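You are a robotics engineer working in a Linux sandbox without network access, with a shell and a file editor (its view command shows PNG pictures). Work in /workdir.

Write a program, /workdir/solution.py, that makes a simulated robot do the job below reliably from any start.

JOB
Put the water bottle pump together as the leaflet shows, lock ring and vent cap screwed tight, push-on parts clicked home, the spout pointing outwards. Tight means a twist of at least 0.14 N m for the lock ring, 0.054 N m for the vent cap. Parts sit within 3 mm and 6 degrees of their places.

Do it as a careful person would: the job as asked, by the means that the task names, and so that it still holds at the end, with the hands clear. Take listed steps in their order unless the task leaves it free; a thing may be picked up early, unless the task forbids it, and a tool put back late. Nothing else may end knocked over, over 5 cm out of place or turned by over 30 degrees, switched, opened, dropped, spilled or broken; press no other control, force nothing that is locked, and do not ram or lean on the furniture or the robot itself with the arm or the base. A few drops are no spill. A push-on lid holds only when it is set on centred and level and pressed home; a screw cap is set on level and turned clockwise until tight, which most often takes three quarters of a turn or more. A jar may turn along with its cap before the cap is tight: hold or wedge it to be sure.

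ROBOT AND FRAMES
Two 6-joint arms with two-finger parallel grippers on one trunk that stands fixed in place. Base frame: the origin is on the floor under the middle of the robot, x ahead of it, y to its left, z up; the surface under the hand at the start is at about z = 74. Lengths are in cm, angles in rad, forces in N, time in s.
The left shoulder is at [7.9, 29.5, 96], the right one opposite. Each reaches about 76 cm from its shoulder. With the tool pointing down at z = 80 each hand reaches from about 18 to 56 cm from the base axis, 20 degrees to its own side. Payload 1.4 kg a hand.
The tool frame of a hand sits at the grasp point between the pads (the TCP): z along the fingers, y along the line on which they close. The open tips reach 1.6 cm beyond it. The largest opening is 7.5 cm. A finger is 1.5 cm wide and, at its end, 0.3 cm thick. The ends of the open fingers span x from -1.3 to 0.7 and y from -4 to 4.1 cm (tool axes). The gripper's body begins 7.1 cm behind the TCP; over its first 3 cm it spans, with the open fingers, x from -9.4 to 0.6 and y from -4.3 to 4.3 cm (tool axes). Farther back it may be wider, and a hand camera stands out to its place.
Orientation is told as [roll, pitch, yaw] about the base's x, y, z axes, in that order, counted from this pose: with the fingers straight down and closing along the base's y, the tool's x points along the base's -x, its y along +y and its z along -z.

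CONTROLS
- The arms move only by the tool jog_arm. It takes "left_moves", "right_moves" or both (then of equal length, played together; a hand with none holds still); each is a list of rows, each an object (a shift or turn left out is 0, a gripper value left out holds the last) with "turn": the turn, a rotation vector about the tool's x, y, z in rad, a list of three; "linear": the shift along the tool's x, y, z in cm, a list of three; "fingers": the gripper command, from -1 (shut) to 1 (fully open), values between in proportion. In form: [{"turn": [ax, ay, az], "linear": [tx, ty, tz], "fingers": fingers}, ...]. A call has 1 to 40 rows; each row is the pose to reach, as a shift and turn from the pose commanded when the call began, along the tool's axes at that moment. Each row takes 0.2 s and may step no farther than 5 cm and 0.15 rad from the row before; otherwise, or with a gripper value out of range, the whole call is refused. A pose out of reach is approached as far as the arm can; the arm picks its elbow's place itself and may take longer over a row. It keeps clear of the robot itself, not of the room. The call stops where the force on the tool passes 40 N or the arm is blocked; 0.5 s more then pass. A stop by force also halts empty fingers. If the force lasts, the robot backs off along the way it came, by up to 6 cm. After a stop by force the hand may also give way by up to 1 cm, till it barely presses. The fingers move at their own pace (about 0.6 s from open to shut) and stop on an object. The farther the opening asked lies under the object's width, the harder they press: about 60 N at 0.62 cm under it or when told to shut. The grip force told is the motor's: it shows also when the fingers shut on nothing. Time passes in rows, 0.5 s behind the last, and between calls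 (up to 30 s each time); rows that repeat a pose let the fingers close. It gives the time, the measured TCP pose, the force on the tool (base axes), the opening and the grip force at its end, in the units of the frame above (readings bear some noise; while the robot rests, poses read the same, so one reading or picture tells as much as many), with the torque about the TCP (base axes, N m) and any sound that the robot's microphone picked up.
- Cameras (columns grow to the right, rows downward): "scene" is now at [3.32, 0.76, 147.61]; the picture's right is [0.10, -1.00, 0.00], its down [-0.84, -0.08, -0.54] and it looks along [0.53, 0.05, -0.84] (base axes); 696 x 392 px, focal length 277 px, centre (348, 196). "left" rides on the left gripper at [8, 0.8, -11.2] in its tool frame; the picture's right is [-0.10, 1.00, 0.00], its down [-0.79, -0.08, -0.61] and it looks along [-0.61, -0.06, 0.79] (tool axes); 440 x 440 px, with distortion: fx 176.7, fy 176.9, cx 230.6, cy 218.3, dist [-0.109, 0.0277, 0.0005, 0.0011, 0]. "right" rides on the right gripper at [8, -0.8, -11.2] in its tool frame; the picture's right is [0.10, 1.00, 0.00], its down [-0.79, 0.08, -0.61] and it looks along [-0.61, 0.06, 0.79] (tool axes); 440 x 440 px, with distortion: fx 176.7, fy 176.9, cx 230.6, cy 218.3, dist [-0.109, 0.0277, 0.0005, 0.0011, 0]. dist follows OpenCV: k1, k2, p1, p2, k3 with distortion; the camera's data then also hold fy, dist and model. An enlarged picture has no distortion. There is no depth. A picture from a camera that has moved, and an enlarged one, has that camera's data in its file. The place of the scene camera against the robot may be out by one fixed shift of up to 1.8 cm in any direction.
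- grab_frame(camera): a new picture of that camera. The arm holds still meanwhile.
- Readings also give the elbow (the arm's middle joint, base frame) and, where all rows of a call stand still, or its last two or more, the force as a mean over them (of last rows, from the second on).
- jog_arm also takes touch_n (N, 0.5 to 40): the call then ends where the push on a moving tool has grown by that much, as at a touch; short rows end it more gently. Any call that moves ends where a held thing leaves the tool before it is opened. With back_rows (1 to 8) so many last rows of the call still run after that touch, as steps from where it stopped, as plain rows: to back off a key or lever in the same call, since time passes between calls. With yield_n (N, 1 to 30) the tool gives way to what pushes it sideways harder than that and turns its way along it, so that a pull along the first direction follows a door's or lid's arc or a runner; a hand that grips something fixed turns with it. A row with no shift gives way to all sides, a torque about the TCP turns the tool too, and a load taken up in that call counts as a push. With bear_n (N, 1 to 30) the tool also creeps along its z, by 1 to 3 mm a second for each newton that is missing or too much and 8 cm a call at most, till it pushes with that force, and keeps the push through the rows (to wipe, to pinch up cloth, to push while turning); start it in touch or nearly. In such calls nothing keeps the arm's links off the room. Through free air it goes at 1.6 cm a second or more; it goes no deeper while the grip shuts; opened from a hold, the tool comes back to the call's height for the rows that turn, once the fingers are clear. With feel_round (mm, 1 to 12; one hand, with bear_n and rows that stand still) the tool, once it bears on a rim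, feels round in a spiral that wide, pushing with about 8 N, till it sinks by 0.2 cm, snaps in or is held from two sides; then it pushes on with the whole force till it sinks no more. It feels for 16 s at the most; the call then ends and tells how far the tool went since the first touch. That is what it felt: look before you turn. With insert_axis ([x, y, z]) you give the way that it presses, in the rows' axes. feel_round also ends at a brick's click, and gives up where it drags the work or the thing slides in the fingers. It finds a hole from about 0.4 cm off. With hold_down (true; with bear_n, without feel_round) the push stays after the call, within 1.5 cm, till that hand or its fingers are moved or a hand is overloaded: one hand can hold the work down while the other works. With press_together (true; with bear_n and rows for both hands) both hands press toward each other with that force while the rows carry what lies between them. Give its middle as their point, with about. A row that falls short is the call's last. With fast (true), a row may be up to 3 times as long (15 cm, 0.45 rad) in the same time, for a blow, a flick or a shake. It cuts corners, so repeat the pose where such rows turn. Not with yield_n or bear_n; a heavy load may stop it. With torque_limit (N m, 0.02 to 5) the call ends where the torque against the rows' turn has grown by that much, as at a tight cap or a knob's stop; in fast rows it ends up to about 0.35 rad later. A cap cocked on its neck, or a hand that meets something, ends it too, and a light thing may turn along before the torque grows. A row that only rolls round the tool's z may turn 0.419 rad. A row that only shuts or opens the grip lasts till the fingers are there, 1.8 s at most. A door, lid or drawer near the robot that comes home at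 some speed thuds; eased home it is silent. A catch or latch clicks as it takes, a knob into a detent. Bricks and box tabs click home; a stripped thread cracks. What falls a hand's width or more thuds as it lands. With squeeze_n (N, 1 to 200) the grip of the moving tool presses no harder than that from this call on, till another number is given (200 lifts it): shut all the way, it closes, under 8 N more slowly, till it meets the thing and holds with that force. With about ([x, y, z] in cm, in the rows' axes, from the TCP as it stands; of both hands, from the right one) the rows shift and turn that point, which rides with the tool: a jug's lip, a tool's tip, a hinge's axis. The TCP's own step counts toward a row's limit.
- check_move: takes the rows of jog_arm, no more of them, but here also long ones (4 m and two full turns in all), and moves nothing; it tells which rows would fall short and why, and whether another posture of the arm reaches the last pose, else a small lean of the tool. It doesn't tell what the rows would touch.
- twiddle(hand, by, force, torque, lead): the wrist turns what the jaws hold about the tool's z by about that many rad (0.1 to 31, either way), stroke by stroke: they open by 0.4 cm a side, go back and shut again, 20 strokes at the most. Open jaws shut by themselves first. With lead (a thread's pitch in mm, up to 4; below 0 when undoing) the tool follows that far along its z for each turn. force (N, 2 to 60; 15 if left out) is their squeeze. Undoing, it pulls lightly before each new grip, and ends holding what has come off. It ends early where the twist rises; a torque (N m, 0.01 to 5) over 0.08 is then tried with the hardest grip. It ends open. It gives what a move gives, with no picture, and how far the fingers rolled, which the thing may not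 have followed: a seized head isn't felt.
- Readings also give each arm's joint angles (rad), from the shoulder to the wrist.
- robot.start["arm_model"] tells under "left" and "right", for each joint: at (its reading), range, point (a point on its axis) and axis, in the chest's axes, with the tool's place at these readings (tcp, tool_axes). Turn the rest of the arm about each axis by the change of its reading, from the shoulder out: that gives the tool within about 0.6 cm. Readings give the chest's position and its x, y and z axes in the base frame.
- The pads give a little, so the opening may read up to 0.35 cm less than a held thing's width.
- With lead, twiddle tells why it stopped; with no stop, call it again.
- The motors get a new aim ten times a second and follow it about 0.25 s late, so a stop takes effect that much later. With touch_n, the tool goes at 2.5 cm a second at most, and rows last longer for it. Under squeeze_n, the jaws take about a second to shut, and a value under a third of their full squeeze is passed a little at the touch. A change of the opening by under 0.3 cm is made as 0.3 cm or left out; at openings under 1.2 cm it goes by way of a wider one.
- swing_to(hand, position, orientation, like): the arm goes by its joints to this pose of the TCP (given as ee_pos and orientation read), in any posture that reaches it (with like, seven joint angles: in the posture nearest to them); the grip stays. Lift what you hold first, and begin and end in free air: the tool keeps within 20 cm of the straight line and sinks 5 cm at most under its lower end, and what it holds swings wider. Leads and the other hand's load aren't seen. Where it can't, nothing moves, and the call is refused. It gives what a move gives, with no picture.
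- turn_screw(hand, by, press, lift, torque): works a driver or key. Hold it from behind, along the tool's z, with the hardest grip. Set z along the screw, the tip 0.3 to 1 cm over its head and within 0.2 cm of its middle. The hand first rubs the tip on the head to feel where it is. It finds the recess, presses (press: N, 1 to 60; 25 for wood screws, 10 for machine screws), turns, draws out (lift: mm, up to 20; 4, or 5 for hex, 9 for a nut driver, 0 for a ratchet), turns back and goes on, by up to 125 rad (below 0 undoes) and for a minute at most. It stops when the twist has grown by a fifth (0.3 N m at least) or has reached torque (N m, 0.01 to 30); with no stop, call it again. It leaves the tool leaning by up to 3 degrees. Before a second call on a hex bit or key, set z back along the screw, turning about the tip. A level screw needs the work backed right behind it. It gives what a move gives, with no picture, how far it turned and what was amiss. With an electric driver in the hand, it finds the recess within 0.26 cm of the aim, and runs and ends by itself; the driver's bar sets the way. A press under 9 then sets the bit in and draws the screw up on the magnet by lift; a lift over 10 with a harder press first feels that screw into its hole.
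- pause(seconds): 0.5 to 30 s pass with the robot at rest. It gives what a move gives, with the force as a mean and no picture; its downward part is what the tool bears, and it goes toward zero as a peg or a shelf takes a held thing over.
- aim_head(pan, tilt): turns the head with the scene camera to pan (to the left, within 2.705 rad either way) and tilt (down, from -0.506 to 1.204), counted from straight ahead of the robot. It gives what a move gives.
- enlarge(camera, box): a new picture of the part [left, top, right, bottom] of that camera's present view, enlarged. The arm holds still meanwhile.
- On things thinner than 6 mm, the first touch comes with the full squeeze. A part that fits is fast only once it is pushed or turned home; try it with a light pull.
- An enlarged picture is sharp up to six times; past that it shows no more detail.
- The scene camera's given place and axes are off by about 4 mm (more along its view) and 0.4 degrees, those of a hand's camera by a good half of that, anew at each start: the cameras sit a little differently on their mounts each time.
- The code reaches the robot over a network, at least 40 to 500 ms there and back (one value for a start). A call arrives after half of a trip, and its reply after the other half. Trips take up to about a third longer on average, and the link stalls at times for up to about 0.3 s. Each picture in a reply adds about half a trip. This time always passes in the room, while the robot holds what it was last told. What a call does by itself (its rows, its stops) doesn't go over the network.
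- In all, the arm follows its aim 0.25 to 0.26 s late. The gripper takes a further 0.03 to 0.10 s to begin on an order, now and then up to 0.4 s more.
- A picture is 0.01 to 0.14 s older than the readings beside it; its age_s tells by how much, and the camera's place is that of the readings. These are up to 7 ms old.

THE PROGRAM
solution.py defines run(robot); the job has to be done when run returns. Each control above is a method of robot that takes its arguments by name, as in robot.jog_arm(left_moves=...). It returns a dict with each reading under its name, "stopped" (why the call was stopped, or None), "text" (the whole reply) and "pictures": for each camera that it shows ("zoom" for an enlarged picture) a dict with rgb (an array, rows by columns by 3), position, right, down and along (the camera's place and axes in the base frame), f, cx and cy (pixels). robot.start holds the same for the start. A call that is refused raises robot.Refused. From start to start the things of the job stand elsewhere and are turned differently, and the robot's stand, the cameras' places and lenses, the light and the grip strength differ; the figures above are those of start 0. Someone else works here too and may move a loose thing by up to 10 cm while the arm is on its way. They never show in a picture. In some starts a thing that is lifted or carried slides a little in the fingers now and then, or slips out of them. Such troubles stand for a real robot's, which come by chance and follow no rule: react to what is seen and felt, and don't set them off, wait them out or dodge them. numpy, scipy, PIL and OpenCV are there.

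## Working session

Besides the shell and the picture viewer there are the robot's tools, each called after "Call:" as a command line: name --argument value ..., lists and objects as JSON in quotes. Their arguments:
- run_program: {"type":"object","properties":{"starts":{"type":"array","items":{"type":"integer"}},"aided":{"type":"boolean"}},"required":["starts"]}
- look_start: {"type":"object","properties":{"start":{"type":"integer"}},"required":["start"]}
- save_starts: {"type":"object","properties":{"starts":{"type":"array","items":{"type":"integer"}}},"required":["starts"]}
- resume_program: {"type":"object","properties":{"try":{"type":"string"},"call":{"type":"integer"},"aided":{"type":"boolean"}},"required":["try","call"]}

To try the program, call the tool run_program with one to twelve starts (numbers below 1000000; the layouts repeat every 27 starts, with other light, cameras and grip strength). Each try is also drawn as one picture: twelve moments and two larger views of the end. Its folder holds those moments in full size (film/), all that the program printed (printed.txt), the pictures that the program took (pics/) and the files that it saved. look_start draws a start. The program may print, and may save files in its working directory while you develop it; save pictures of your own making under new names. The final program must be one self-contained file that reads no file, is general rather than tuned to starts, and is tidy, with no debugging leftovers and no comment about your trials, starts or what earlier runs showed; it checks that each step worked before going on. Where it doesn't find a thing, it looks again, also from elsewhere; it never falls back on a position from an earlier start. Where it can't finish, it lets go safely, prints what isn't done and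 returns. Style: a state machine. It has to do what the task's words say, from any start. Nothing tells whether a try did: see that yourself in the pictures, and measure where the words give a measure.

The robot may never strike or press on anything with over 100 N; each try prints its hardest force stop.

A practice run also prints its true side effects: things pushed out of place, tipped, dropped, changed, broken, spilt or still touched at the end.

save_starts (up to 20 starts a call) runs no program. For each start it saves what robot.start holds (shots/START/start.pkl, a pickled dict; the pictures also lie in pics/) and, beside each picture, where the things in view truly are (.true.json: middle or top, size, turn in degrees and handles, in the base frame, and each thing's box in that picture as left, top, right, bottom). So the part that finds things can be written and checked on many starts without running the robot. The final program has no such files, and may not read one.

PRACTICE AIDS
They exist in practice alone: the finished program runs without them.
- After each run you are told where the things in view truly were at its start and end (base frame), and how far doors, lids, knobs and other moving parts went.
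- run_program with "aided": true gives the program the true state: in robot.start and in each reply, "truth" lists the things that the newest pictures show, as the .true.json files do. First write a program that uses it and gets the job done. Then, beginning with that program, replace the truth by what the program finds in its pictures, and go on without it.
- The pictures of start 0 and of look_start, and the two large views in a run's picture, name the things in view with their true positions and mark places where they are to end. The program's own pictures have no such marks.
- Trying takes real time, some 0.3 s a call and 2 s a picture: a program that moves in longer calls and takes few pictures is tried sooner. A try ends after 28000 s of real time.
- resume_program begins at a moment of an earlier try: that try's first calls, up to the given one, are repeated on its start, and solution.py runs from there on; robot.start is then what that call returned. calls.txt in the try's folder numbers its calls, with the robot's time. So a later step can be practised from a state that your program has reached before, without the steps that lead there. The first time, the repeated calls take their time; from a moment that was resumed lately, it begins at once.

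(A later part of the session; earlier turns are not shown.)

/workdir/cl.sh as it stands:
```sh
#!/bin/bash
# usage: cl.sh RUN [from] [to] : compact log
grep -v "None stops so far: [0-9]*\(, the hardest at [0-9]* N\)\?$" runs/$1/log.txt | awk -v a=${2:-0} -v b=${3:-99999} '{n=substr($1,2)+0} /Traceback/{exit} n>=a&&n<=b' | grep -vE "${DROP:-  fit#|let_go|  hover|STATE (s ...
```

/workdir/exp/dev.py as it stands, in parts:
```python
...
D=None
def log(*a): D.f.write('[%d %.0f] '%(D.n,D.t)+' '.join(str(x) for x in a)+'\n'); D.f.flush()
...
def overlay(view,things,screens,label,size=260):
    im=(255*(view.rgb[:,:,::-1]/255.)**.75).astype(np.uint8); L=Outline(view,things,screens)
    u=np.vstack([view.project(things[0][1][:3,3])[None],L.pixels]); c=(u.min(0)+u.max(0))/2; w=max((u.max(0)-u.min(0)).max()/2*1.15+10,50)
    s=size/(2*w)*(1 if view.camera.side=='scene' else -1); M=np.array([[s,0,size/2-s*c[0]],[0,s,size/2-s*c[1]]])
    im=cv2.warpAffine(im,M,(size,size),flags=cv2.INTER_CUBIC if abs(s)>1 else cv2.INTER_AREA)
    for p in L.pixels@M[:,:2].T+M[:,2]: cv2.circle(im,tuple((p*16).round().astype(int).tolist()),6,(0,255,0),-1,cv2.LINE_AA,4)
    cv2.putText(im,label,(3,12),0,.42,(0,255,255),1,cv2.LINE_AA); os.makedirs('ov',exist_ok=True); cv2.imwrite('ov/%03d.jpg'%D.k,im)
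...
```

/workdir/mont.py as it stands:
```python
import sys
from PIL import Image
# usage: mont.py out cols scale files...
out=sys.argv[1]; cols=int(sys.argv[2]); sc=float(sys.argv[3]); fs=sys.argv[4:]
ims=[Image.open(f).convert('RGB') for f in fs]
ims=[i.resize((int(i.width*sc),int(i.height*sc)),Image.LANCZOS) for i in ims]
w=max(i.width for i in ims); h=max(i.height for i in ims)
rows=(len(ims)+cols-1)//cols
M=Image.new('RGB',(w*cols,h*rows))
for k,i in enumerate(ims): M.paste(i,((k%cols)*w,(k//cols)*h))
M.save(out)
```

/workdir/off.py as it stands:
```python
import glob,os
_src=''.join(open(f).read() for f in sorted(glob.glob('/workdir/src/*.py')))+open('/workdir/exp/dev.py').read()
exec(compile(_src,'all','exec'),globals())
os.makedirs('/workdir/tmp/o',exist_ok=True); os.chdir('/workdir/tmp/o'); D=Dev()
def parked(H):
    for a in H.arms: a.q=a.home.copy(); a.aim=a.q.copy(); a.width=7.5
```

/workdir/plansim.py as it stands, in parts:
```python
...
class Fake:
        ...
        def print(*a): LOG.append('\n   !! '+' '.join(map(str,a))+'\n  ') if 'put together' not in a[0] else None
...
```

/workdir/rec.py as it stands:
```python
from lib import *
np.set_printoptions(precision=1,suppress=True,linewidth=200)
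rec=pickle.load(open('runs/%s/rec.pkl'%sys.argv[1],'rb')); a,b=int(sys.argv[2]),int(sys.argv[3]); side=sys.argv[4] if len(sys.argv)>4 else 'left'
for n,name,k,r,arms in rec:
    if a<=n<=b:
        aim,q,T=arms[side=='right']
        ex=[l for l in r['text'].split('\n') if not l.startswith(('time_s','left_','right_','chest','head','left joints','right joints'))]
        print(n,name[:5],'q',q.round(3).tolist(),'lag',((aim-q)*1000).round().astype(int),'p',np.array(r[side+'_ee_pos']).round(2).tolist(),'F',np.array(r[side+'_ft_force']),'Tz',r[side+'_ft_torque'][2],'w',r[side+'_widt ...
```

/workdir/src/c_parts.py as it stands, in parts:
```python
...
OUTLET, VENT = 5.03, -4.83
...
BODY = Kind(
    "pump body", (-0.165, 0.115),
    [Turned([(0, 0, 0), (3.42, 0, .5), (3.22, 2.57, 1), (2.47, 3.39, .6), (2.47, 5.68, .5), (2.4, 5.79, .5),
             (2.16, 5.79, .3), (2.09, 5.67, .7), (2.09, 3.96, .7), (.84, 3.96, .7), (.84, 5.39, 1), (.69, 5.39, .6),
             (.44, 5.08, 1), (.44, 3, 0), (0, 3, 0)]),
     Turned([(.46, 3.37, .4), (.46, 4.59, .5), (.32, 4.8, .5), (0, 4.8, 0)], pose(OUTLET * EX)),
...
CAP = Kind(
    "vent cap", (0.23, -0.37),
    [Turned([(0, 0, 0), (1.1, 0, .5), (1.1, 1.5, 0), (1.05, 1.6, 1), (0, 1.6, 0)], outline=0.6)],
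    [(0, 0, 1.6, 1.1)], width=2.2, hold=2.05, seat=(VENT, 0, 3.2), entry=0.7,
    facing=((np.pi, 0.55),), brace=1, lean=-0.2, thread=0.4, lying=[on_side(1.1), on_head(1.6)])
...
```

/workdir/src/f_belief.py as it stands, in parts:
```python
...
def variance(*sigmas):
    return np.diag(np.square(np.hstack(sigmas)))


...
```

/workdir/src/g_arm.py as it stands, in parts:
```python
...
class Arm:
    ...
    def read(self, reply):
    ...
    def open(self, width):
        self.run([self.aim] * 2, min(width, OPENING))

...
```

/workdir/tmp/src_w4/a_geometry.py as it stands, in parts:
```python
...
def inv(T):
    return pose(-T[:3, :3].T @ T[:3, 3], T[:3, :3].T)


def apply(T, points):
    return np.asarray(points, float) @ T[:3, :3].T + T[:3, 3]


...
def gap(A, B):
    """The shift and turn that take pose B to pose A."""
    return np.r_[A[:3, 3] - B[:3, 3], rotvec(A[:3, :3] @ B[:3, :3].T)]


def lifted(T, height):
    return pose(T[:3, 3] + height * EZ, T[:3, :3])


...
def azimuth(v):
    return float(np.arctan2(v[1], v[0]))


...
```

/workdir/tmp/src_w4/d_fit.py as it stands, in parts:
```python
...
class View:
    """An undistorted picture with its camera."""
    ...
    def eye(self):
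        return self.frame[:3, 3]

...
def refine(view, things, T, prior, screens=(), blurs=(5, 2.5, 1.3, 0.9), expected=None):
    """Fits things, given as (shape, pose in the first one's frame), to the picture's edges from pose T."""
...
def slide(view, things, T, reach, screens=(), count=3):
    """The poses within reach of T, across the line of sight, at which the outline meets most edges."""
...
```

```bash
cd /workdir && for k in 1 3 4 6; do echo "== $k"; ./cl.sh 035_start$k | grep -E '@|off seat' | tr '\n' ' ' | sed -E 's/clicked (True|False)//g; s/@[0-9.]+ 0/ 0/g' | fold -w 4000; echo; done; ./cl.sh 035_start3 | awk '/STATE fit vent/{p=1} p' | head -30
```

```text
== 1
125 off seat 0.15 0.00 0.011  167 off seat 0.06 -0.02 0.000  223 off seat 0.03 -0.00 0.003  320 off seat 0.04 0.03 0.005  397 off seat 0.06 1.03 0.007  0.20 0.18 0.36 0.28 0.31 0.29 0.25 0.33 0.27 0.34 0.35 0.27 0.22 0.29 0.24 0.27 0.29 0.33 0.29 0.29 0.31 0.32 0.33 0.26 0.30 0.49 0.98 0.85@20.3  535 off seat 0.07 0.16 0.009  615 off seat 0.02 0.38 0.007  0.15 0.14 0.22 0.21 0.22 0.24 0.23 0.24 0.17 0.26 0.25 0.24 0.20 0.22 0.21 0.22 0.28 0.25 0.20 0.22 0.21 0.22 0.34 0.36 0.30 0.37 0.32 0.24 0.31 0.35 0.36@25.9  749 off seat 0.06 -0.00 0.008  1146 off seat 0.02 -0.03 0.004  
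== 3
163 off seat 0.12 -0.06 0.017  234 off seat 0.10 -0.06 0.000  329 off seat 0.03 -0.05 0.001  417 off seat 0.03 -0.01 0.003  539 off seat 0.04 0.95 0.007  0.12 0.10 0.28 0.26 0.24 0.22 0.32 0.25 0.29 0.25 0.23 0.20 0.23 0.22 0.16 0.17 0.20 0.28 0.29 0.32 0.29 0.33 0.30 0.29 0.27 0.23 0.32 0.77 0.81@21.2  678 off seat 0.07 0.02 0.005  758 off seat 0.00 0.40 0.000  776 off seat 0.00 0.40 0.000  789 off seat 0.00 0.40 0.000  802 off seat 0.00 0.40 0.000  
== 4
108 off seat 0.00 0.00 0.000  122 off seat 0.07 0.01 0.008  182 off seat 0.07 -0.04 0.000  236 off seat 0.04 0.04 0.001  305 off seat 0.02 0.10 0.001  382 off seat 0.06 1.04 0.010  0.10 0.15 0.23 0.19 0.25 0.19 0.24 0.25 0.21 0.21 0.24 0.24 0.22 0.19 0.23 0.17 0.32 0.24 0.29 0.21 0.22 0.27 0.18 0.23 0.21 0.20 0.26 0.18 0.21 0.79 0.76@20.0  528 off seat 0.05 0.07 0.008  582 off seat 0.02 0.42 0.006  0.12 0.10 0.12 0.21 0.15 0.13 0.19 0.20 0.17 0.16 0.14 0.23 0.18 0.12 0.13 0.18 0.13 0.17 0.16 0.17 0.15 0.19 0.32 0.27 0.48@20.6  691 off seat 0.03 0.07 0.003  815 off seat 0.03 -0.03 0.010  
== 6
111 off seat 0.15 0.00 0.005  156 off seat 0.14 -0.00 0.000  235 off seat 0.03 0.03 0.004  361 off seat 0.13 0.01 0.002  596 off seat 0.05 1.00 0.018  0.09 0.10 0.28 0.22 0.15 0.25 0.20 0.24 0.19 0.27 0.16 0.28 0.27 0.24 0.32 0.21 0.27 0.23 0.29 0.26 0.23 0.29 0.21 0.22 0.50 0.57 0.48@19.5  726 off seat 0.05 0.08 0.013  819 off seat 0.01 0.36 0.007  0.16 0.18 0.23 0.25 0.23 0.20 0.21 0.19 0.19 0.25 0.17 0.21 0.20 0.20 0.18 0.19 0.28 0.24 0.17 0.19 0.19 0.18 0.37 0.31 0.44@20.5  930 off seat 0.02 -0.06 0.009  
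706 STATE fit vent cap
707 hold left vent cap
716 land right 
752 leave right
753 STATE check vent cap
758 inspect right vent cap -> False
758 off seat 0.00 0.40 0.000 clicked False
758 STATE mend vent cap
763 take vent cap right 0.00
765 TROUBLE Lost('the vent cap is not where it was') reach < take < pick < bring < mend
765 STATE recover vent cap
773 STATE check vent cap
776 inspect right vent cap -> False
776 off seat 0.00 0.40 0.000 clicked False
776 STATE mend vent cap
776 take vent cap right 0.00
778 TROUBLE Lost('the vent cap is not where it was') reach < take < pick < bring < mend
778 STATE recover vent cap
786 STATE check vent cap
789 inspect right vent cap -> False
789 off seat 0.00 0.40 0.000 clicked False
789 STATE mend vent cap
789 take vent cap right 0.00
791 TROUBLE Lost('the vent cap is not where it was') reach < take < pick < bring < mend
791 STATE recover vent cap
799 STATE check vent cap
802 inspect right vent cap -> False
802 off seat 0.00 0.40 0.000 clicked False
802 STATE mend vent cap
802 TROUBLE Lost('the vent cap is not where it was') mend
```

```bash
cd /workdir && cat > ovs.sh <<'E'
#!/bin/bash
# usage: ovs.sh RUN from to [cols] [scale] [regex]: overlays of calls from..to
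f=$(awk -v a=$2 -v b=$3 '{n=substr($1,2)+0} n>=a&&n<=b' runs/$1/log.txt | grep -E "fit#.*${6:-}" | grep -o 'fit#[0-9]*' | cut -c5- | while read i; do printf "runs/$1/ov/%03d.jpg " $i; done)
python mont.py tmp/m.png ${4:-5} ${5:-0.8} $f
E
chmod +x ovs.sh; DROP='xxx' W=120 ./cl.sh 035_start3 716 758 | grep -v ' s '; ./ovs.sh 035_start3 744 765 5 0.8; python rec.py 035_start3 750 757 right | cut -c1-200
```

```text
716 land right 
717 fit#264 r pump body 0.64 420 [-0.08 -0.02  0.09] [0.4 0.5 1.2]
718 fit#265 r vent cap 0.81 128 [-0.07 -0.14  0.02] [-0.8  0.7 -0.3]
725 hover r 6 calls; miss [ 0.04 -0.12  0.  ] [-0.1 -0.3 -0.2] up 28 lag [  0  15  13 -10 -15 -15]
726 fit#266 r pump body 0.65 378 [-0.02  0.05  0.11] [0.4 0.5 0. ]
727 fit#267 r vent cap 0.80 128 [-0.01  0.06 -0.28] [ 0.1  0.3 -0. ]
736 hover r 7 calls; miss [ 0.1  -0.16 -0.02] [-0.1 -0.4 -0.2] up 28 lag [  0  16  11 -14 -13 -14]
737 fit#270 r pump body 0.63 388 [-0.05  0.03  0.12] [0.4 0.4 0.2]
738 fit#271 r vent cap 0.81 126 [-0.03 -0.    0.  ] [0.1 0.1 0. ]
740 hover r 2 calls; miss [ 0.09 -0.05 -0.03] [-0.  -0.5 -0.1] up 27 lag [  1  15  12 -13 -14 -13]
741 fit#272 r pump body 0.62 389 [-0.07 -0.07  0.1 ] [0.4 0.5 0.1]
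742 fit#273 r vent cap 0.81 126 [-0.    0.01 -0.03] [ 0.   0.1 -0. ]
743 hover r 1 calls; miss [ 0.04 -0.09 -0.  ] [-0.2 -0.4 -0.1] up 27 lag [  1  14  12 -11 -13 -12]
744 fit#274 r pump body 0.64 389 [-0.03 -0.04  0.11] [0.4 0.4 0.1]
745 fit#275 r vent cap 0.80 127 [-0.03  0.04 -0.01] [-0.   0.1 -0. ]
745 hover r 0 calls; miss [ 0.05 -0.12 -0.01] [-0.2 -0.4 -0.3] up 27 lag [  1  14  12 -11 -13 -12]
748 descend [0.02 0.28 0.32 0.48 0.01 0.41] F [ -7.  -2.   7. -15. -18.   0.]
752 leave right
753 STATE check vent cap
754 fit#276 r pump body 0.65 373 [-0.07  0.01  0.16] [ 0.4  0.4 -0. ]
755 fit#277 r vent cap 0.36 110 [0.29 0.67 0.14] [-12.9   4.1   0.2]
757 fit#278 r pump body 0.64 433 [-0.04 -0.    0.03] [ 0.5  0.4 -0.2]
758 fit#279 r vent cap 0.27 74 [-0.29  0.71 -1.  ] [-18.2  -5.7   0.1]
758 inspect right vent cap -> False
758 off seat 0.00 0.40 0.000 clicked False
758 STATE mend vent cap
750 jog_a q [0.303, 0.887, 1.321, 1.068, 1.416, 0.928] lag [ -1  35  12 -33  -9 -14] p [42.35, -12.28, 80.2] F [-4.6 -2.   4.9] Tz -0.03 w 2.09 26.5
751 jog_a q [0.303, 0.889, 1.318, 1.071, 1.415, 0.927] lag [  0  33  15 -37  -8 -13] p [42.37, -12.28, 80.21] F [-5.3 -2.2  5.8] Tz -0.02 w 2.09 26.3
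752 jog_a q [0.303, 0.888, 1.319, 1.07, 1.415, 0.927] lag [  0  36  13 -33  -8 -13] p [42.35, -12.29, 80.21] F [-9.  -3.4  6.3] Tz -0.07 w 2.09 26.8
753 jog_a q [0.302, 0.885, 1.321, 1.074, 1.419, 0.928] lag [  1  39  12 -36 -12 -13] p [42.29, -12.41, 80.28] F [-0.5 -0.1  0.6] Tz 0.01 w 3.27 0.0
756 jog_a q [0.288, 0.826, 1.091, 1.382, 1.428, 0.913] lag [-11 -37 -14  19  13 -21] p [42.85, -13.02, 88.57] F [-0.3  1.3 -3.9] Tz -0.13 w 3.27 0.1
```

View /workdir/tmp/m.png

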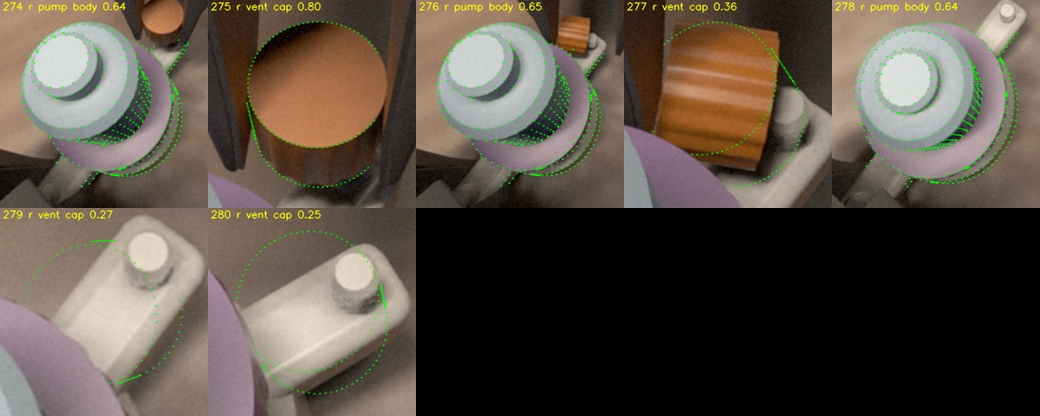

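```bash
cd /workdir && cat > tmp/t6.py <<'E'
exec(open('/workdir/off.py').read())
def loadov(run,k):
    v,side,name,T0,T1,members,arms=pickle.load(open('/workdir/runs/%s/ov/%03d.pkl'%(run,k),'rb'))
    view=View(dict(right=v['told'][:3,0],down=v['told'][:3,1],along=v['told'][:3,2],position=v['told'][:3,3],f=v['f'],cx=v['centre'][0]+.5,cy=v['centre'][1]+.5,rgb=v['rgb'])); view.frame=v['frame']
    class C: pass
    view.camera=C(); view.camera.side=side
    return view,T0,T1,arms
if __name__=='__main__':
  for k in (279,280):
    view,T0,T1,arms=loadov('035_start3',k)
    B=T0@inv(lifted(CAP.seat,0.4)); th=[(BODY.shape,np.eye(4))]
    prior=np.linalg.inv(variance(.4,.4,.1,.005,.005,.03))
    best=max((refine(view,th,S,prior,expected=B) for S in [B]+slide(view,th,B,1.0)),key=lambda f:f.score)
    print(best.score,best.count,'peg shift in body frame',B[:3,:3].T@(apply(best.T,(VENT,0,4.3))-apply(B,(VENT,0,4.3))),np.degrees(gap(best.T,B)[3:]),'yaw',np.degrees(azimuth(B[:3,0])))
    D.k=2*k; overlay(view,[(BODY.shape,B)],[],'believed'); D.k+=1; overlay(view,[(BODY.shape,best.T)],[],'fit')
E
python tmp/t6.py; python mont.py tmp/m.png 4 1 tmp/o/ov/558.jpg tmp/o/ov/559.jpg tmp/o/ov/560.jpg tmp/o/ov/561.jpg; grep -E 'pump body' runs/035_start3/log.txt | awk '{n=substr($1,2)+0} n>=670&&n<=727' | cut -c1-100
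```

```text
0.26316520354823475 516 peg shift in body frame [0.02 0.04 0.03] [-0.18 -0.09 -0.05] yaw 114.5212536385661
0.4077080732455995 398 peg shift in body frame [ 0.04 -0.    0.09] [-0.03  0.25  2.27] yaw 114.5212536385661
[674 982]   fit#250 r pump body 0.73 146 [-0.13 -0.23  0.05] [ 0.2 -0.1  0. ]
[677 984]   fit#252 r pump body 0.63 314 [0.17 0.14 0.06] [ 0.8 -0.3 -1.9]
[689 996]   fit#258 s pump body 0.72 645 [-0.23 -0.12  0.09] [0.1 0.8 0.3]
[709 1032]   fit#262 l pump body 0.74 584 [-0.06 -0.02  0.04] [-0.3 -0.1 -0.7]
[712 1037]   fit#263 l pump body 0.68 321 [-0.12  0.2  -0.01] [-0.3 -0.1 -0.3]
[717 1044]   fit#264 r pump body 0.64 420 [-0.08 -0.02  0.09] [0.4 0.5 1.2]
[726 1060]   fit#266 r pump body 0.65 378 [-0.02  0.05  0.11] [0.4 0.5 0. ]
```

View /workdir/tmp/m.png

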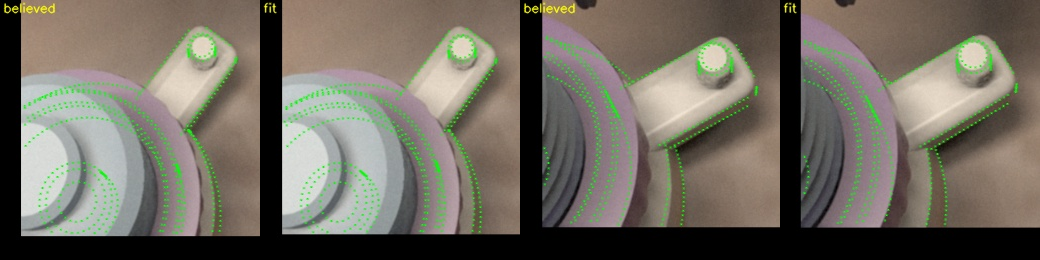

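```bash
cd /workdir && python rec.py 035_start3 743 749 right | cut -c1-200; for k in 1 4 6; do DROP=xxx W=130 ./cl.sh 035_start$k | awk '/STATE fit vent/{p=1} /leave/{p=0} p' | grep -E 'hover|descend|vent cap 0' | tail -7; echo; done
```

```text
743 jog_a q [0.301, 0.868, 1.321, 1.071, 1.42, 0.927] lag [  1  14  12 -11 -13 -12] p [42.6, -12.34, 80.91] F [-3.3 -0.4  2.1] Tz -0.07 w 2.09 26.4
746 jog_a q [0.302, 0.884, 1.324, 1.07, 1.418, 0.928] lag [  1  35   9 -10 -11 -14] p [42.29, -12.39, 80.23] F [-6.5 -1.6  5. ] Tz -0.06 w 2.09 26.7
747 jog_a q [0.302, 0.886, 1.323, 1.07, 1.416, 0.929] lag [  0  45  10 -10  -9 -14] p [42.27, -12.35, 80.21] F [-5.5 -1.8  6.1] Tz -0.06 w 2.09 26.3
748 jog_a q [0.303, 0.887, 1.322, 1.071, 1.416, 0.927] lag [  0  55  11 -11 -10 -12] p [42.27, -12.34, 80.19] F [-6.6 -1.9  6.9] Tz 0.0 w 2.09 26.6
749 jog_a q [0.302, 0.887, 1.321, 1.068, 1.416, 0.929] lag [  1  35  12 -35  -9 -14] p [42.38, -12.33, 80.2] F [-3.7 -2.4  5. ] Tz -0.05 w 2.09 26.9
590 descend [-0.12 -0.17  0.06  0.26 -0.03  0.41] F [ -6.   7.   3.  -1.   6. -10.]
594 fit#224 r vent cap 0.88 115 [ 0.01 -0.17  0.17] [-0.3  0.2 -0.1]
599 hover r 4 calls; miss [ 0.01 -0.03 -0.  ] [ 0.1 -0.  -0.8] up 30 lag [ 5 20  4 -1  9  7]
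601 fit#226 r vent cap 0.89 119 [-0.05  0.04  0.01] [ 0.1  0.7 -0.1]
603 fit#228 s vent cap 0.92 37 [ 0.01 -0.02 -0.03] [-0.2 -0.3  0. ]
603 hover r 0 calls; miss [-0.02  0.01  0.01] [ 0.2 -0.3 -1. ] up 29 lag [ 5 20  4 -1  9  7]
605 descend [-0.08  0.03 -0.17 -0.13  0.45  0.98] F [-2. -1.  2.  4. 10.  4.]

561 descend [-0.05 -0.08  0.12 -0.08 -0.25  0.07] F [ -3.   6.   8.  -4.  11. -17.]
565 fit#210 r vent cap 0.89 101 [-0.02  0.06 -0.02] [-0.3  1.  -0.2]
570 hover r 4 calls; miss [ 0.02 -0.05  0.  ] [-0.3 -0.  -0.9] up 27 lag [ 2 22  2 -5 16  7]
572 fit#212 r vent cap 0.88 102 [-0.01 -0.01 -0.01] [-0.  0. -0.]
574 fit#214 s vent cap 0.95 17 [ 0.03 -0.02 -0.01] [-1.  -1.3 -0.1]
574 hover r 0 calls; miss [ 0.04 -0.02 -0.01] [-0.3  0.1 -1.1] up 27 lag [ 2 22  2 -5 16  7]
575 descend [-0.07  0.01 -0.04  0.22 -0.1   1.06] F [-3. -1.  3.  7. 11.  2.]

796 hover r 7 calls; miss [-0.2  -0.11  0.09] [-0.3  0.3  0.1] up 24 lag [ 0 19 -4  2 -8 -9]
798 fit#294 r vent cap 0.82 125 [ 0.03 -0.01 -0.08] [-1.2  0.5 -0.4]
800 fit#296 s vent cap 0.91 32 [-0.01  0.05  0.1 ] [1.1 0.2 0.2]
804 hover r 4 calls; miss [ 0.04 -0.06 -0.02] [ 0.1 -0.1 -0.7] up 21 lag [ 3 18 -6 -1  7  9]
806 fit#298 r vent cap 0.83 123 [-0.03 -0.03 -0.01] [-0.   0.3 -0.1]
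806 hover r 0 calls; miss [ 0.01 -0.02 -0.01] [ 0.1 -0.2 -0.5] up 21 lag [ 3 18 -6 -1  7  9]
809 descend [-0.03 -0.01  0.15 -0.15  0.24  0.46] F [-8. -0.  4.  3. -6.  0.]
```

```bash
cd /workdir && cat > tmp/t7.py <<'E'
import pickle,numpy as np,sys
np.set_printoptions(precision=1,suppress=True,linewidth=200)
run,a,b,arm=sys.argv[1],int(sys.argv[2]),int(sys.argv[3]),int(sys.argv[4])
rec=pickle.load(open('/workdir/runs/%s/rec.pkl'%run,'rb')); q0=None
for n,name,k,r,arms in rec:
    if a<=n<=b:
        aim,q,T=arms[arm]
        if q0 is None: q0=q.round(2)
        print(n,'aim',(aim-q0)*1000,'q',(q-q0)*1000,'lag',((aim-q)*1000).round())
E
python tmp/t7.py 035_start3 719 743 1; python tmp/t7.py 035_start6 789 804 1
```

```text
719 aim [ -1.8  28.2  12.9 -26.1 -23.3 -25.2] q [ 3.3  2.6 -2.2  0.7 -0.4 -3.4] lag [ -5.  26.  15. -27. -23. -22.]
720 aim [  6.   28.9  12.9 -40.4 -23.3 -25.2] q [  6.4  11.9   0.8 -28.9  -7.9  -9.6] lag [ -0.  17.  12. -11. -15. -16.]
721 aim [  3.7  28.9  12.9 -43.2 -23.3 -25.2] q [  4.1  10.9   3.3 -36.7  -7.6 -10. ] lag [ -0.  18.  10.  -7. -16. -15.]
722 aim [  4.2  28.9  12.9 -42.5 -23.3 -25.2] q [  4.1  11.8   2.4 -33.8  -8.  -10.4] lag [  0.  17.  11.  -9. -15. -15.]
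723 aim [  4.5  28.9  12.9 -41.7 -23.3 -25.2] q [  4.3  12.    2.7 -30.4  -8.8  -8.8] lag [  0.  17.  10. -11. -14. -16.]
724 aim [  4.5  28.9  12.9 -43.4 -23.3 -25.2] q [  5.   13.8   0.4 -34.   -8.1  -9.5] lag [ -1.  15.  12.  -9. -15. -16.]
725 aim [  4.5  28.9  12.9 -40.8 -23.3 -25.2] q [  4.4  14.3   0.1 -31.3  -8.4 -10.5] lag [  0.  15.  13. -10. -15. -15.]
730 aim [  3.6  28.9  12.9 -37.1 -23.3 -25.2] q [  2.4  14.6   1.1 -28.5 -10.4 -11.1] lag [  1.  14.  12.  -9. -13. -14.]
731 aim [  3.6  22.3  12.9 -37.1 -23.3 -25.2] q [  2.4   5.6  -0.2 -28.  -10.2 -11.6] lag [  1.  17.  13.  -9. -13. -14.]
732 aim [  3.6  22.3  12.9 -36.3 -23.3 -25.2] q [  2.3   6.2   0.5 -23.7 -11.  -12.5] lag [  1.  16.  12. -13. -12. -13.]
733 aim [  3.6  22.3  12.9 -39.3 -23.3 -25.2] q [  3.1   7.1  -1.1 -21.5  -9.9 -12. ] lag [  0.  15.  14. -18. -13. -13.]
734 aim [  3.6  22.3  12.9 -41.7 -23.3 -25.2] q [  2.7   5.4   2.6 -28.  -10.7 -10.7] lag [  1.  17.  10. -14. -13. -15.]
735 aim [  3.   22.3  12.9 -44.4 -23.3 -25.2] q [  3.1   6.1   1.9 -32.6  -9.1 -11.6] lag [ -0.  16.  11. -12. -14. -14.]
736 aim [  3.   22.3  12.9 -42.3 -23.3 -25.2] q [  3.3   6.4   2.1 -28.3 -10.7 -11.1] lag [ -0.  16.  11. -14. -13. -14.]
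739 aim [  2.7  22.3  12.9 -43.8 -23.3 -25.2] q [  2.6   7.2   1.6 -37.  -10.6 -12.5] lag [  0.  15.  11.  -7. -13. -13.]
740 aim [  2.7  22.3  12.9 -39.6 -23.3 -25.2] q [  1.9   7.7   0.4 -26.3  -9.3 -12.7] lag [  1.  15.  12. -13. -14. -13.]
743 aim [  2.7  22.3  12.9 -40.  -23.3 -25.2] q [  1.5   7.9   1.3 -28.9 -10.5 -12.9] lag [  1.  14.  12. -11. -13. -12.]
789 aim [ 10.5  26.9  -0.3 -13.5  -9.2 -17.7] q [ 2.7 -1.3 -2.6  4.7  4.  -2.9] lag [  8.  28.   2. -18. -13. -15.]
790 aim [  6.7  25.1  -0.3 -28.1  -9.2 -17.7] q [  2.3  -1.7  -0.8 -32.6  -0.7 -10. ] lag [ 4. 27.  0.  5. -8. -8.]
791 aim [  5.8  18.5  -0.3 -32.   -9.2 -17.7] q [  4.6 -13.2   8.9 -37.4  -0.3  -7.6] lag [  1.  32.  -9.   5.  -9. -10.]
792 aim [  4.2  18.5  -0.3 -41.4  -9.2 -17.7] q [  4.2  -9.6   8.3 -40.3  -0.2  -8.1] lag [  0.  28.  -9.  -1.  -9. -10.]
793 aim [  2.9  18.5  -0.3 -44.8  -9.2 -17.7] q [  2.2  -2.5   4.1 -33.9  -0.1  -8.6] lag [  1.  21.  -4. -11.  -9.  -9.]
794 aim [  2.9  15.6  -0.3 -48.2  -9.2 -17.7] q [  3.1  -6.3   4.1 -42.1   0.5  -8.8] lag [ -0.  22.  -4.  -6. -10.  -9.]
795 aim [  3.1   9.8  -0.3 -48.2  -9.2 -17.7] q [  2.4  -6.7   0.6 -39.2  -1.3  -9.3] lag [ 1. 17. -1. -9. -8. -8.]
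796 aim [  2.3   9.8  -0.3 -44.7  -9.2 -17.7] q [  1.9  -8.7   4.2 -47.2  -0.7  -8.8] lag [ 0. 19. -4.  2. -8. -9.]
801 aim [ -1.2   9.8  -0.3 -47.    1.5 -19.5] q [ -3.4  -8.3   4.  -42.2  -5.5 -28.5] lag [ 2. 18. -4. -5.  7.  9.]
802 aim [  0.7   9.8  -0.3 -50.    1.5 -19.5] q [ -3.   -6.8   2.9 -47.6  -6.5 -29.4] lag [ 4. 17. -3. -2.  8. 10.]
803 aim [  1.6   9.8  -0.3 -48.5   1.5 -19.5] q [ -2.4  -5.   -0.1 -45.2  -5.7 -27. ] lag [ 4. 15. -0. -3.  7.  7.]
804 aim [  2.6   9.8  -0.3 -45.3   1.5 -19.5] q [ -0.9  -7.8   5.5 -44.3  -5.6 -28. ] lag [ 3. 18. -6. -1.  7.  9.]
```

```bash
cd /workdir && DROP='xxx' W=125 ./cl.sh 035_start2 120 160 | grep -v ' s \|station'; ./ovs.sh 035_start2 125 160 6 0.7 ' l '
```

```text
120 hover l 2 calls; miss [-0.1  -0.17  0.04] [-0.2 -0.1 -0.5] up 27 lag [ 5 20 15 -2 16  8]
121 fit#77 l dish 0.73 423 [-0.09  0.08  0.03] [ 0.6 -0.   1.6]
124 hover l 3 calls; miss [ 0.03  0.   -0.01] [-0.1 -0.6  0.1] up 24 lag [  4  17  16 -14  15   7]
126 descend [-0.28 -0.05 -0.02  0.1   0.91 -0.13] F [-10.   2.   5.   1.   2.  -6.]
128 TROUBLE Lost('the valve ball is not where it was') take < pick < bring < fetch
128 STATE recover valve ball
129 let_go
130 STATE survey valve ball
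137 search dish   -> False
137 seek dish
143 search dish   -> False
148 search dish     -> False
152 search dish    -> False
158 search dish   -> FalseTraceback (most recent call last):
  File "/workdir/mont.py", line 7, in <module>
    w=max(i.width for i in ims); h=max(i.height for i in ims)
ValueError: max() iterable argument is empty
```

View /workdir/tmp/m.png

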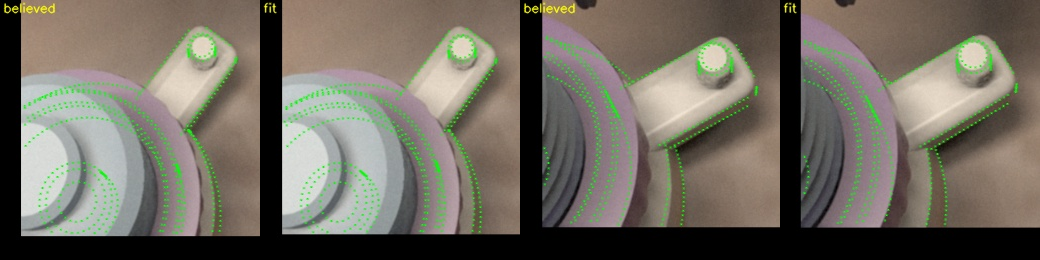

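```bash
cd /workdir && python rec.py 035_start2 124 130 | cut -c1-170; DROP='xxx' W=125 ./cl.sh 035_start2 112 119; ls runs/035_start2/pics | tail -32 | grep png | head -3; ls runs/035_start2/film; grep -n -E '^ *(12[1-9]|13[0-3])\b' runs/035_start2/calls.txt | cut -c1-100 | head -3; python mont.py tmp/m.png 3 0.7 runs/035_start2/ov/076.jpg runs/035_start2/ov/077.jpg $(ls runs/035_start2/film/* | sed -n '7,8p')
```

```text
124 jog_a q [0.072, 1.108, 0.948, 1.054, 1.573, 1.008] lag [  4  17  16 -14  15   7] p [54.11, 22.84, 77.59] F [ 2.1 -0.4  1.4] Tz -0.02 w 3.37 0.0
125 jog_a q [0.073, 1.122, 0.955, 1.052, 1.573, 1.007] lag [  4  34   9 -12  15   7] p [53.68, 22.84, 76.8] F [-2.3  1.1  2.3] Tz -0.04 w 3.37 0.1
126 jog_a q [0.073, 1.126, 0.961, 1.052, 1.572, 1.008] lag [  3  39   3 -12  16   7] p [53.42, 22.84, 76.46] F [-10.5   2.3   5.2] Tz -0.06 w 3.37 0.2
127 jog_a q [0.073, 1.137, 0.96, 1.055, 1.574, 1.008] lag [  3  28   4 -15  14   6] p [53.13, 22.86, 75.95] F [-8.8  2.   2.7] Tz -0.03 w 0.0 46.3
128 jog_a q [0.073, 1.14, 0.953, 1.057, 1.573, 1.008] lag [  3  25  11 -17  15   6] p [53.23, 22.84, 75.98] F [-7.8  0.8  3.6] Tz -0.03 w 3.3 0.0
129 jog_a q [0.073, 1.1, 0.913, 1.162, 1.573, 1.007] lag [  5 -37 -28  26  15   7] p [52.68, 22.9, 78.99] F [ 0.6  0.4 -4.6] Tz -0.06 w 3.3 0.0
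130 jog_a q [-0.344, -0.161, 1.745, 1.216, 1.587, 0.026] lag [-13 -18  23   9  -1 -41] p [30.65, 39.0, 103.63] F [ 3.3 -0.5  2.6] Tz 0.09 w 3.3 0.0
112 fit#67 s dish 0.76 126 [-0.05 -0.03  0.07] [ 0.1 -0.1 -0.1]
112 fit#68 s valve cage 0.82 98 [ 0.01  0.01 -0.02] [-0.  0. -0.]
112 fit#69 s lock ring 0.93 142 [-0.05 -0.01  0.07] [ 0.  -0.1 -0.1]
113 fit#70 s vent cap 0.93 41 [ 0.02 -0.   -0.02] [ 0. -0. -0.]
113 fit#71 s press top 0.90 181 [-0.03  0.01  0.06] [-0.1 -0.2 -0.2]
114 fit#72 s spout 0.73 130 [ 0.07  0.01 -0.16] [-0.5  0.1 -0.1]
114 fit#73 s bellows 0.76 268 [-0.    0.01  0.02] [-0.  -0.1 -0.2]
115 fit#74 s pump body 0.76 622 [ 0.    0.04 -0.23] [-0.1 -0.2 -0.1]
115 fit#75 s riser pipe 0.79 100 [ 0.07 -0.02 -0.08] [ 0.   0.2 -0.1]
115 STATE fetch valve ball
115 station valve ball -> left right
115 take valve ball left 0.00
117 fit#76 l dish 0.76 282 [-0.08  0.02  0.09] [ 0.6 -0.4  0.1]
203_zoom.png
206_zoom.png
208_zoom.png
00_0s.png
01_13s.png
02_28s.png
03_50s.png
04_75s.png
05_92s.png
06_104s.png
07_124s.png
08_148s.png
09_177s.png
10_200s.png
11_234s.png
121:121 172.2 s enlarge
122:122 174.6 s jog_arm
123:123 176.9 s jog_arm
```

View /workdir/tmp/m.png

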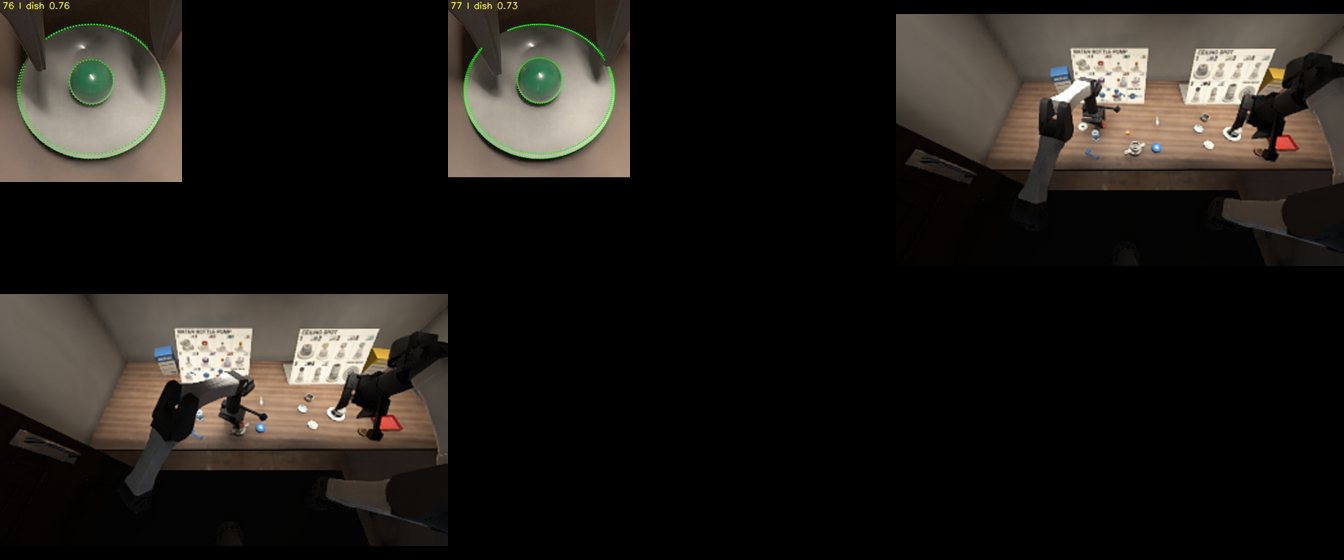

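```bash
cd /workdir && W=135 ./cl.sh 035_start1 752 1320 | grep -v 'STATE recover\|search' | cut -c1-140; echo; W=230 ./cl.sh 035_start4 816 1102 | grep -v 'STATE recover'
```

```text
759 move pump body 
759 take pump body right 0.00
767 put_down right 
780 take riser pipe left 0.20
794 hand_over left
795 TROUBLE Setback("the riser pipe can't be handed over as it is held") hand_over < bring < fetch
798 put_away left
798 put_down left 
807 REPLY jog_arm None left hand out of reach, approached as far as the arm can: row 1 (row 1: the arm can't take that pose from this p
814 move riser pipe  
814 take riser pipe left 0.00
837 put_down left 
857 move riser pipe  
857 move riser pipe 
857 take riser pipe left 0.00
878 put_down left 
899 move riser pipe  
899 move riser pipe 
900 take riser pipe right 0.00
910 put_down right 
924 move riser pipe  
924 move riser pipe 
924 take riser pipe right 0.00
933 put_down right 
946 move riser pipe  
946 move riser pipe 
946 take riser pipe right 0.20
955 put_down right 
968 move riser pipe  
968 move riser pipe 
968 take riser pipe right 0.00
981 put_down right 
995 move riser pipe  
995 take riser pipe left 0.20
1006 TROUBLE Lost('the riser pipe is not where it was') reach < take < pick < move < bring_nearer < bring < fetch
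1013 take riser pipe left 0.54
1024 TROUBLE Lost('the riser pipe is not where it was') reach < take < pick < bring < fetch
1031 take riser pipe left 0.54
1042 TROUBLE Lost('the riser pipe is not where it was') reach < take < pick < bring < fetch
1049 take riser pipe left 0.54
1070 hand_over left
1074 take riser pipe right 0.00
1085 STATE fit riser pipe
1086 hold left riser pipe
1108 land right 
1138 push right 
1139 REPLY jog_arm None heard: snap
1140 leave right
1141 STATE check riser pipe
1146 inspect right riser pipe -> True
1146 off seat 0.02 -0.03 0.004 clicked True
1146 STATE advance riser pipe
1156 take spout left 0.54
1164 TROUBLE Lost('the spout is not where it was') reach < take < pick < bring < fetch
1173 seek spout
1181 take spout left 0.54
1191 TROUBLE Lost('the spout is not where it was') reach < take < pick < bring < fetch
1200 seek spout
1224 move spout  
1224 move spout 
1224 TROUBLE Setback('no way to bring the spout') bring_nearer < bring < fetch
1229 seek spout
1253 take spout left 0.90
1276 TROUBLE Lost('the spout is not where it was') take < pick < bring < fetch
1282 take spout left 0.45
1304 hand_over left
1308 take spout right 0.00
1320 REPLY jog_arm None left hand out of reach, approached as far as the arm can: row 4 (row 4: joint 4 at its end (1 is at the shoulde
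1320 TROUBLE Setback('the left arm stopped: short by 1.2 cm and 0.017 rad') run < follow < slide_to < hand_over < bring < fetch

823 move spout  
823 take spout right 0.20
837 put_down right 
846 REPLY jog_arm None right hand out of reach, approached as far as the arm can: row 1 (row 1: the arm can't take that pose from this posture; short by 0.0 cm and 0.052 rad)
853 take spout left 0.20
866 hand_over left
870 take spout right 0.00
893 STATE fit spout
894 hold left spout
904 land right 
956 push right 
963 REPLY jog_arm stopped in row 9 (right hand): the arm was blocked (hand on something outside);  stops so far: 1 | stopped in row 9 (right hand): the arm was blocked (hand on something outside); the commanded pose is now the mea
963 TROUBLE Setback('the right arm stopped: stopped in row 9 (right hand): the arm was blocked (hand on something outside); ') run < bear < push < set_on < fit
972 put_away right
972 put_down right 
991 take spout right 0.00
1002 STATE fit spout
1003 hold left spout
1024 REPLY jog_arm stopped in row 2 (left hand): the force on the tool passed its limit at 40 N () (hand on the other arm);  stops so far: 2, the hardest at 40 N | stopped in row 2 (left hand): the force on the tool passed its lim
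1024 TROUBLE Setback('the left arm stopped: stopped in row 2 (left hand): the force on the tool passed its limit at 40 N () (hand on the other arm); ') run < descend < desc_ < reach < hold < set_on < fit
1025 TROUBLE Refused('it found no way there; nothing moved') _answer < call < call < call < find_aim < travel < park < recover
```

```bash
cd /workdir && python - <<'E'
import pickle,numpy as np
np.set_printoptions(precision=1,suppress=True,linewidth=200)
rec=pickle.load(open('runs/035_start3/rec.pkl','rb'))
for n,name,k,r,arms in rec[-3:]: print(n,name,r['left_ee_pos'],r['right_ee_pos'],r['right_width'])
from PIL import Image
im=Image.open('runs/035_start3/film.png'); print(im.size); w,h=im.size
im.crop((0,int(h*.6),w,h)).resize((1100,int(1100*.4*h/w))).save('tmp/m.png')
E
python rec.py 035_start5 400 404 | cut -c1-170; tail -3 runs/035_start3/calls.txt; ./cl.sh 035_start3 802 900
```

```text
857 jog_arm [41.36, -0.19, 85.62] [42.21, -0.65, 84.85] 4.1
858 jog_arm [41.28, -0.23, 85.6] [42.4, -0.54, 84.79] 3.15
859 jog_arm [41.29, -0.23, 85.61] [42.39, -0.53, 84.79] 4.07
(1280, 1000)
401 jog_a q [0.82, 0.794, 1.82, -0.242, 1.32, -0.217] lag [  4  33 -21  -6  17   9] p [38.99, -10.05, 76.34] F [-6.1  6.7  5.4] Tz -0.14 w 3.6 0.1
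402 jog_a q [0.822, 0.8, 1.82, -0.233, 1.319, -0.215] lag [ -2 100  45 135  27  -2] p [38.7, -9.9, 75.93] F [-1.7  4.6 17.6] Tz -0.09 w 3.6 0.0
403 jog_a q [0.82, 0.794, 1.817, -0.236, 1.309, -0.21] lag [  0 105  48 137  37  -7] p [38.79, -10.14, 76.35] F [ 1.2 -0.2 -0.7] Tz 0.03 w 1.73 50.6 stops so far: 1, the 
404 jog_a q [0.818, 0.794, 1.818, -0.236, 1.304, -0.21] lag [ 2 37 23 78 19  0] p [38.79, -10.15, 76.38] F [-1.   0.8  0.6] Tz 0.03 w 3.55 0.0 stops so far: 1, the hardes
857 1220.1 s jog_arm
858 1226.1 s jog_arm
859 1227.3 s jog_arm
802 inspect right vent cap -> False
802 off seat 0.00 0.40 0.000 clicked False
802 STATE mend vent cap
802 TROUBLE Lost('the vent cap is not where it was') mend
802 STATE recover vent cap
809 search vent cap   -> True
809 move vent cap  
809 take vent cap left 0.45
822 put_down left 
837 take vent cap left 0.20
846 hand_over left
850 take vent cap right 0.00
859 TROUBLE Lost('the vent cap is not where it was') take < hand_over < bring < fetch
```

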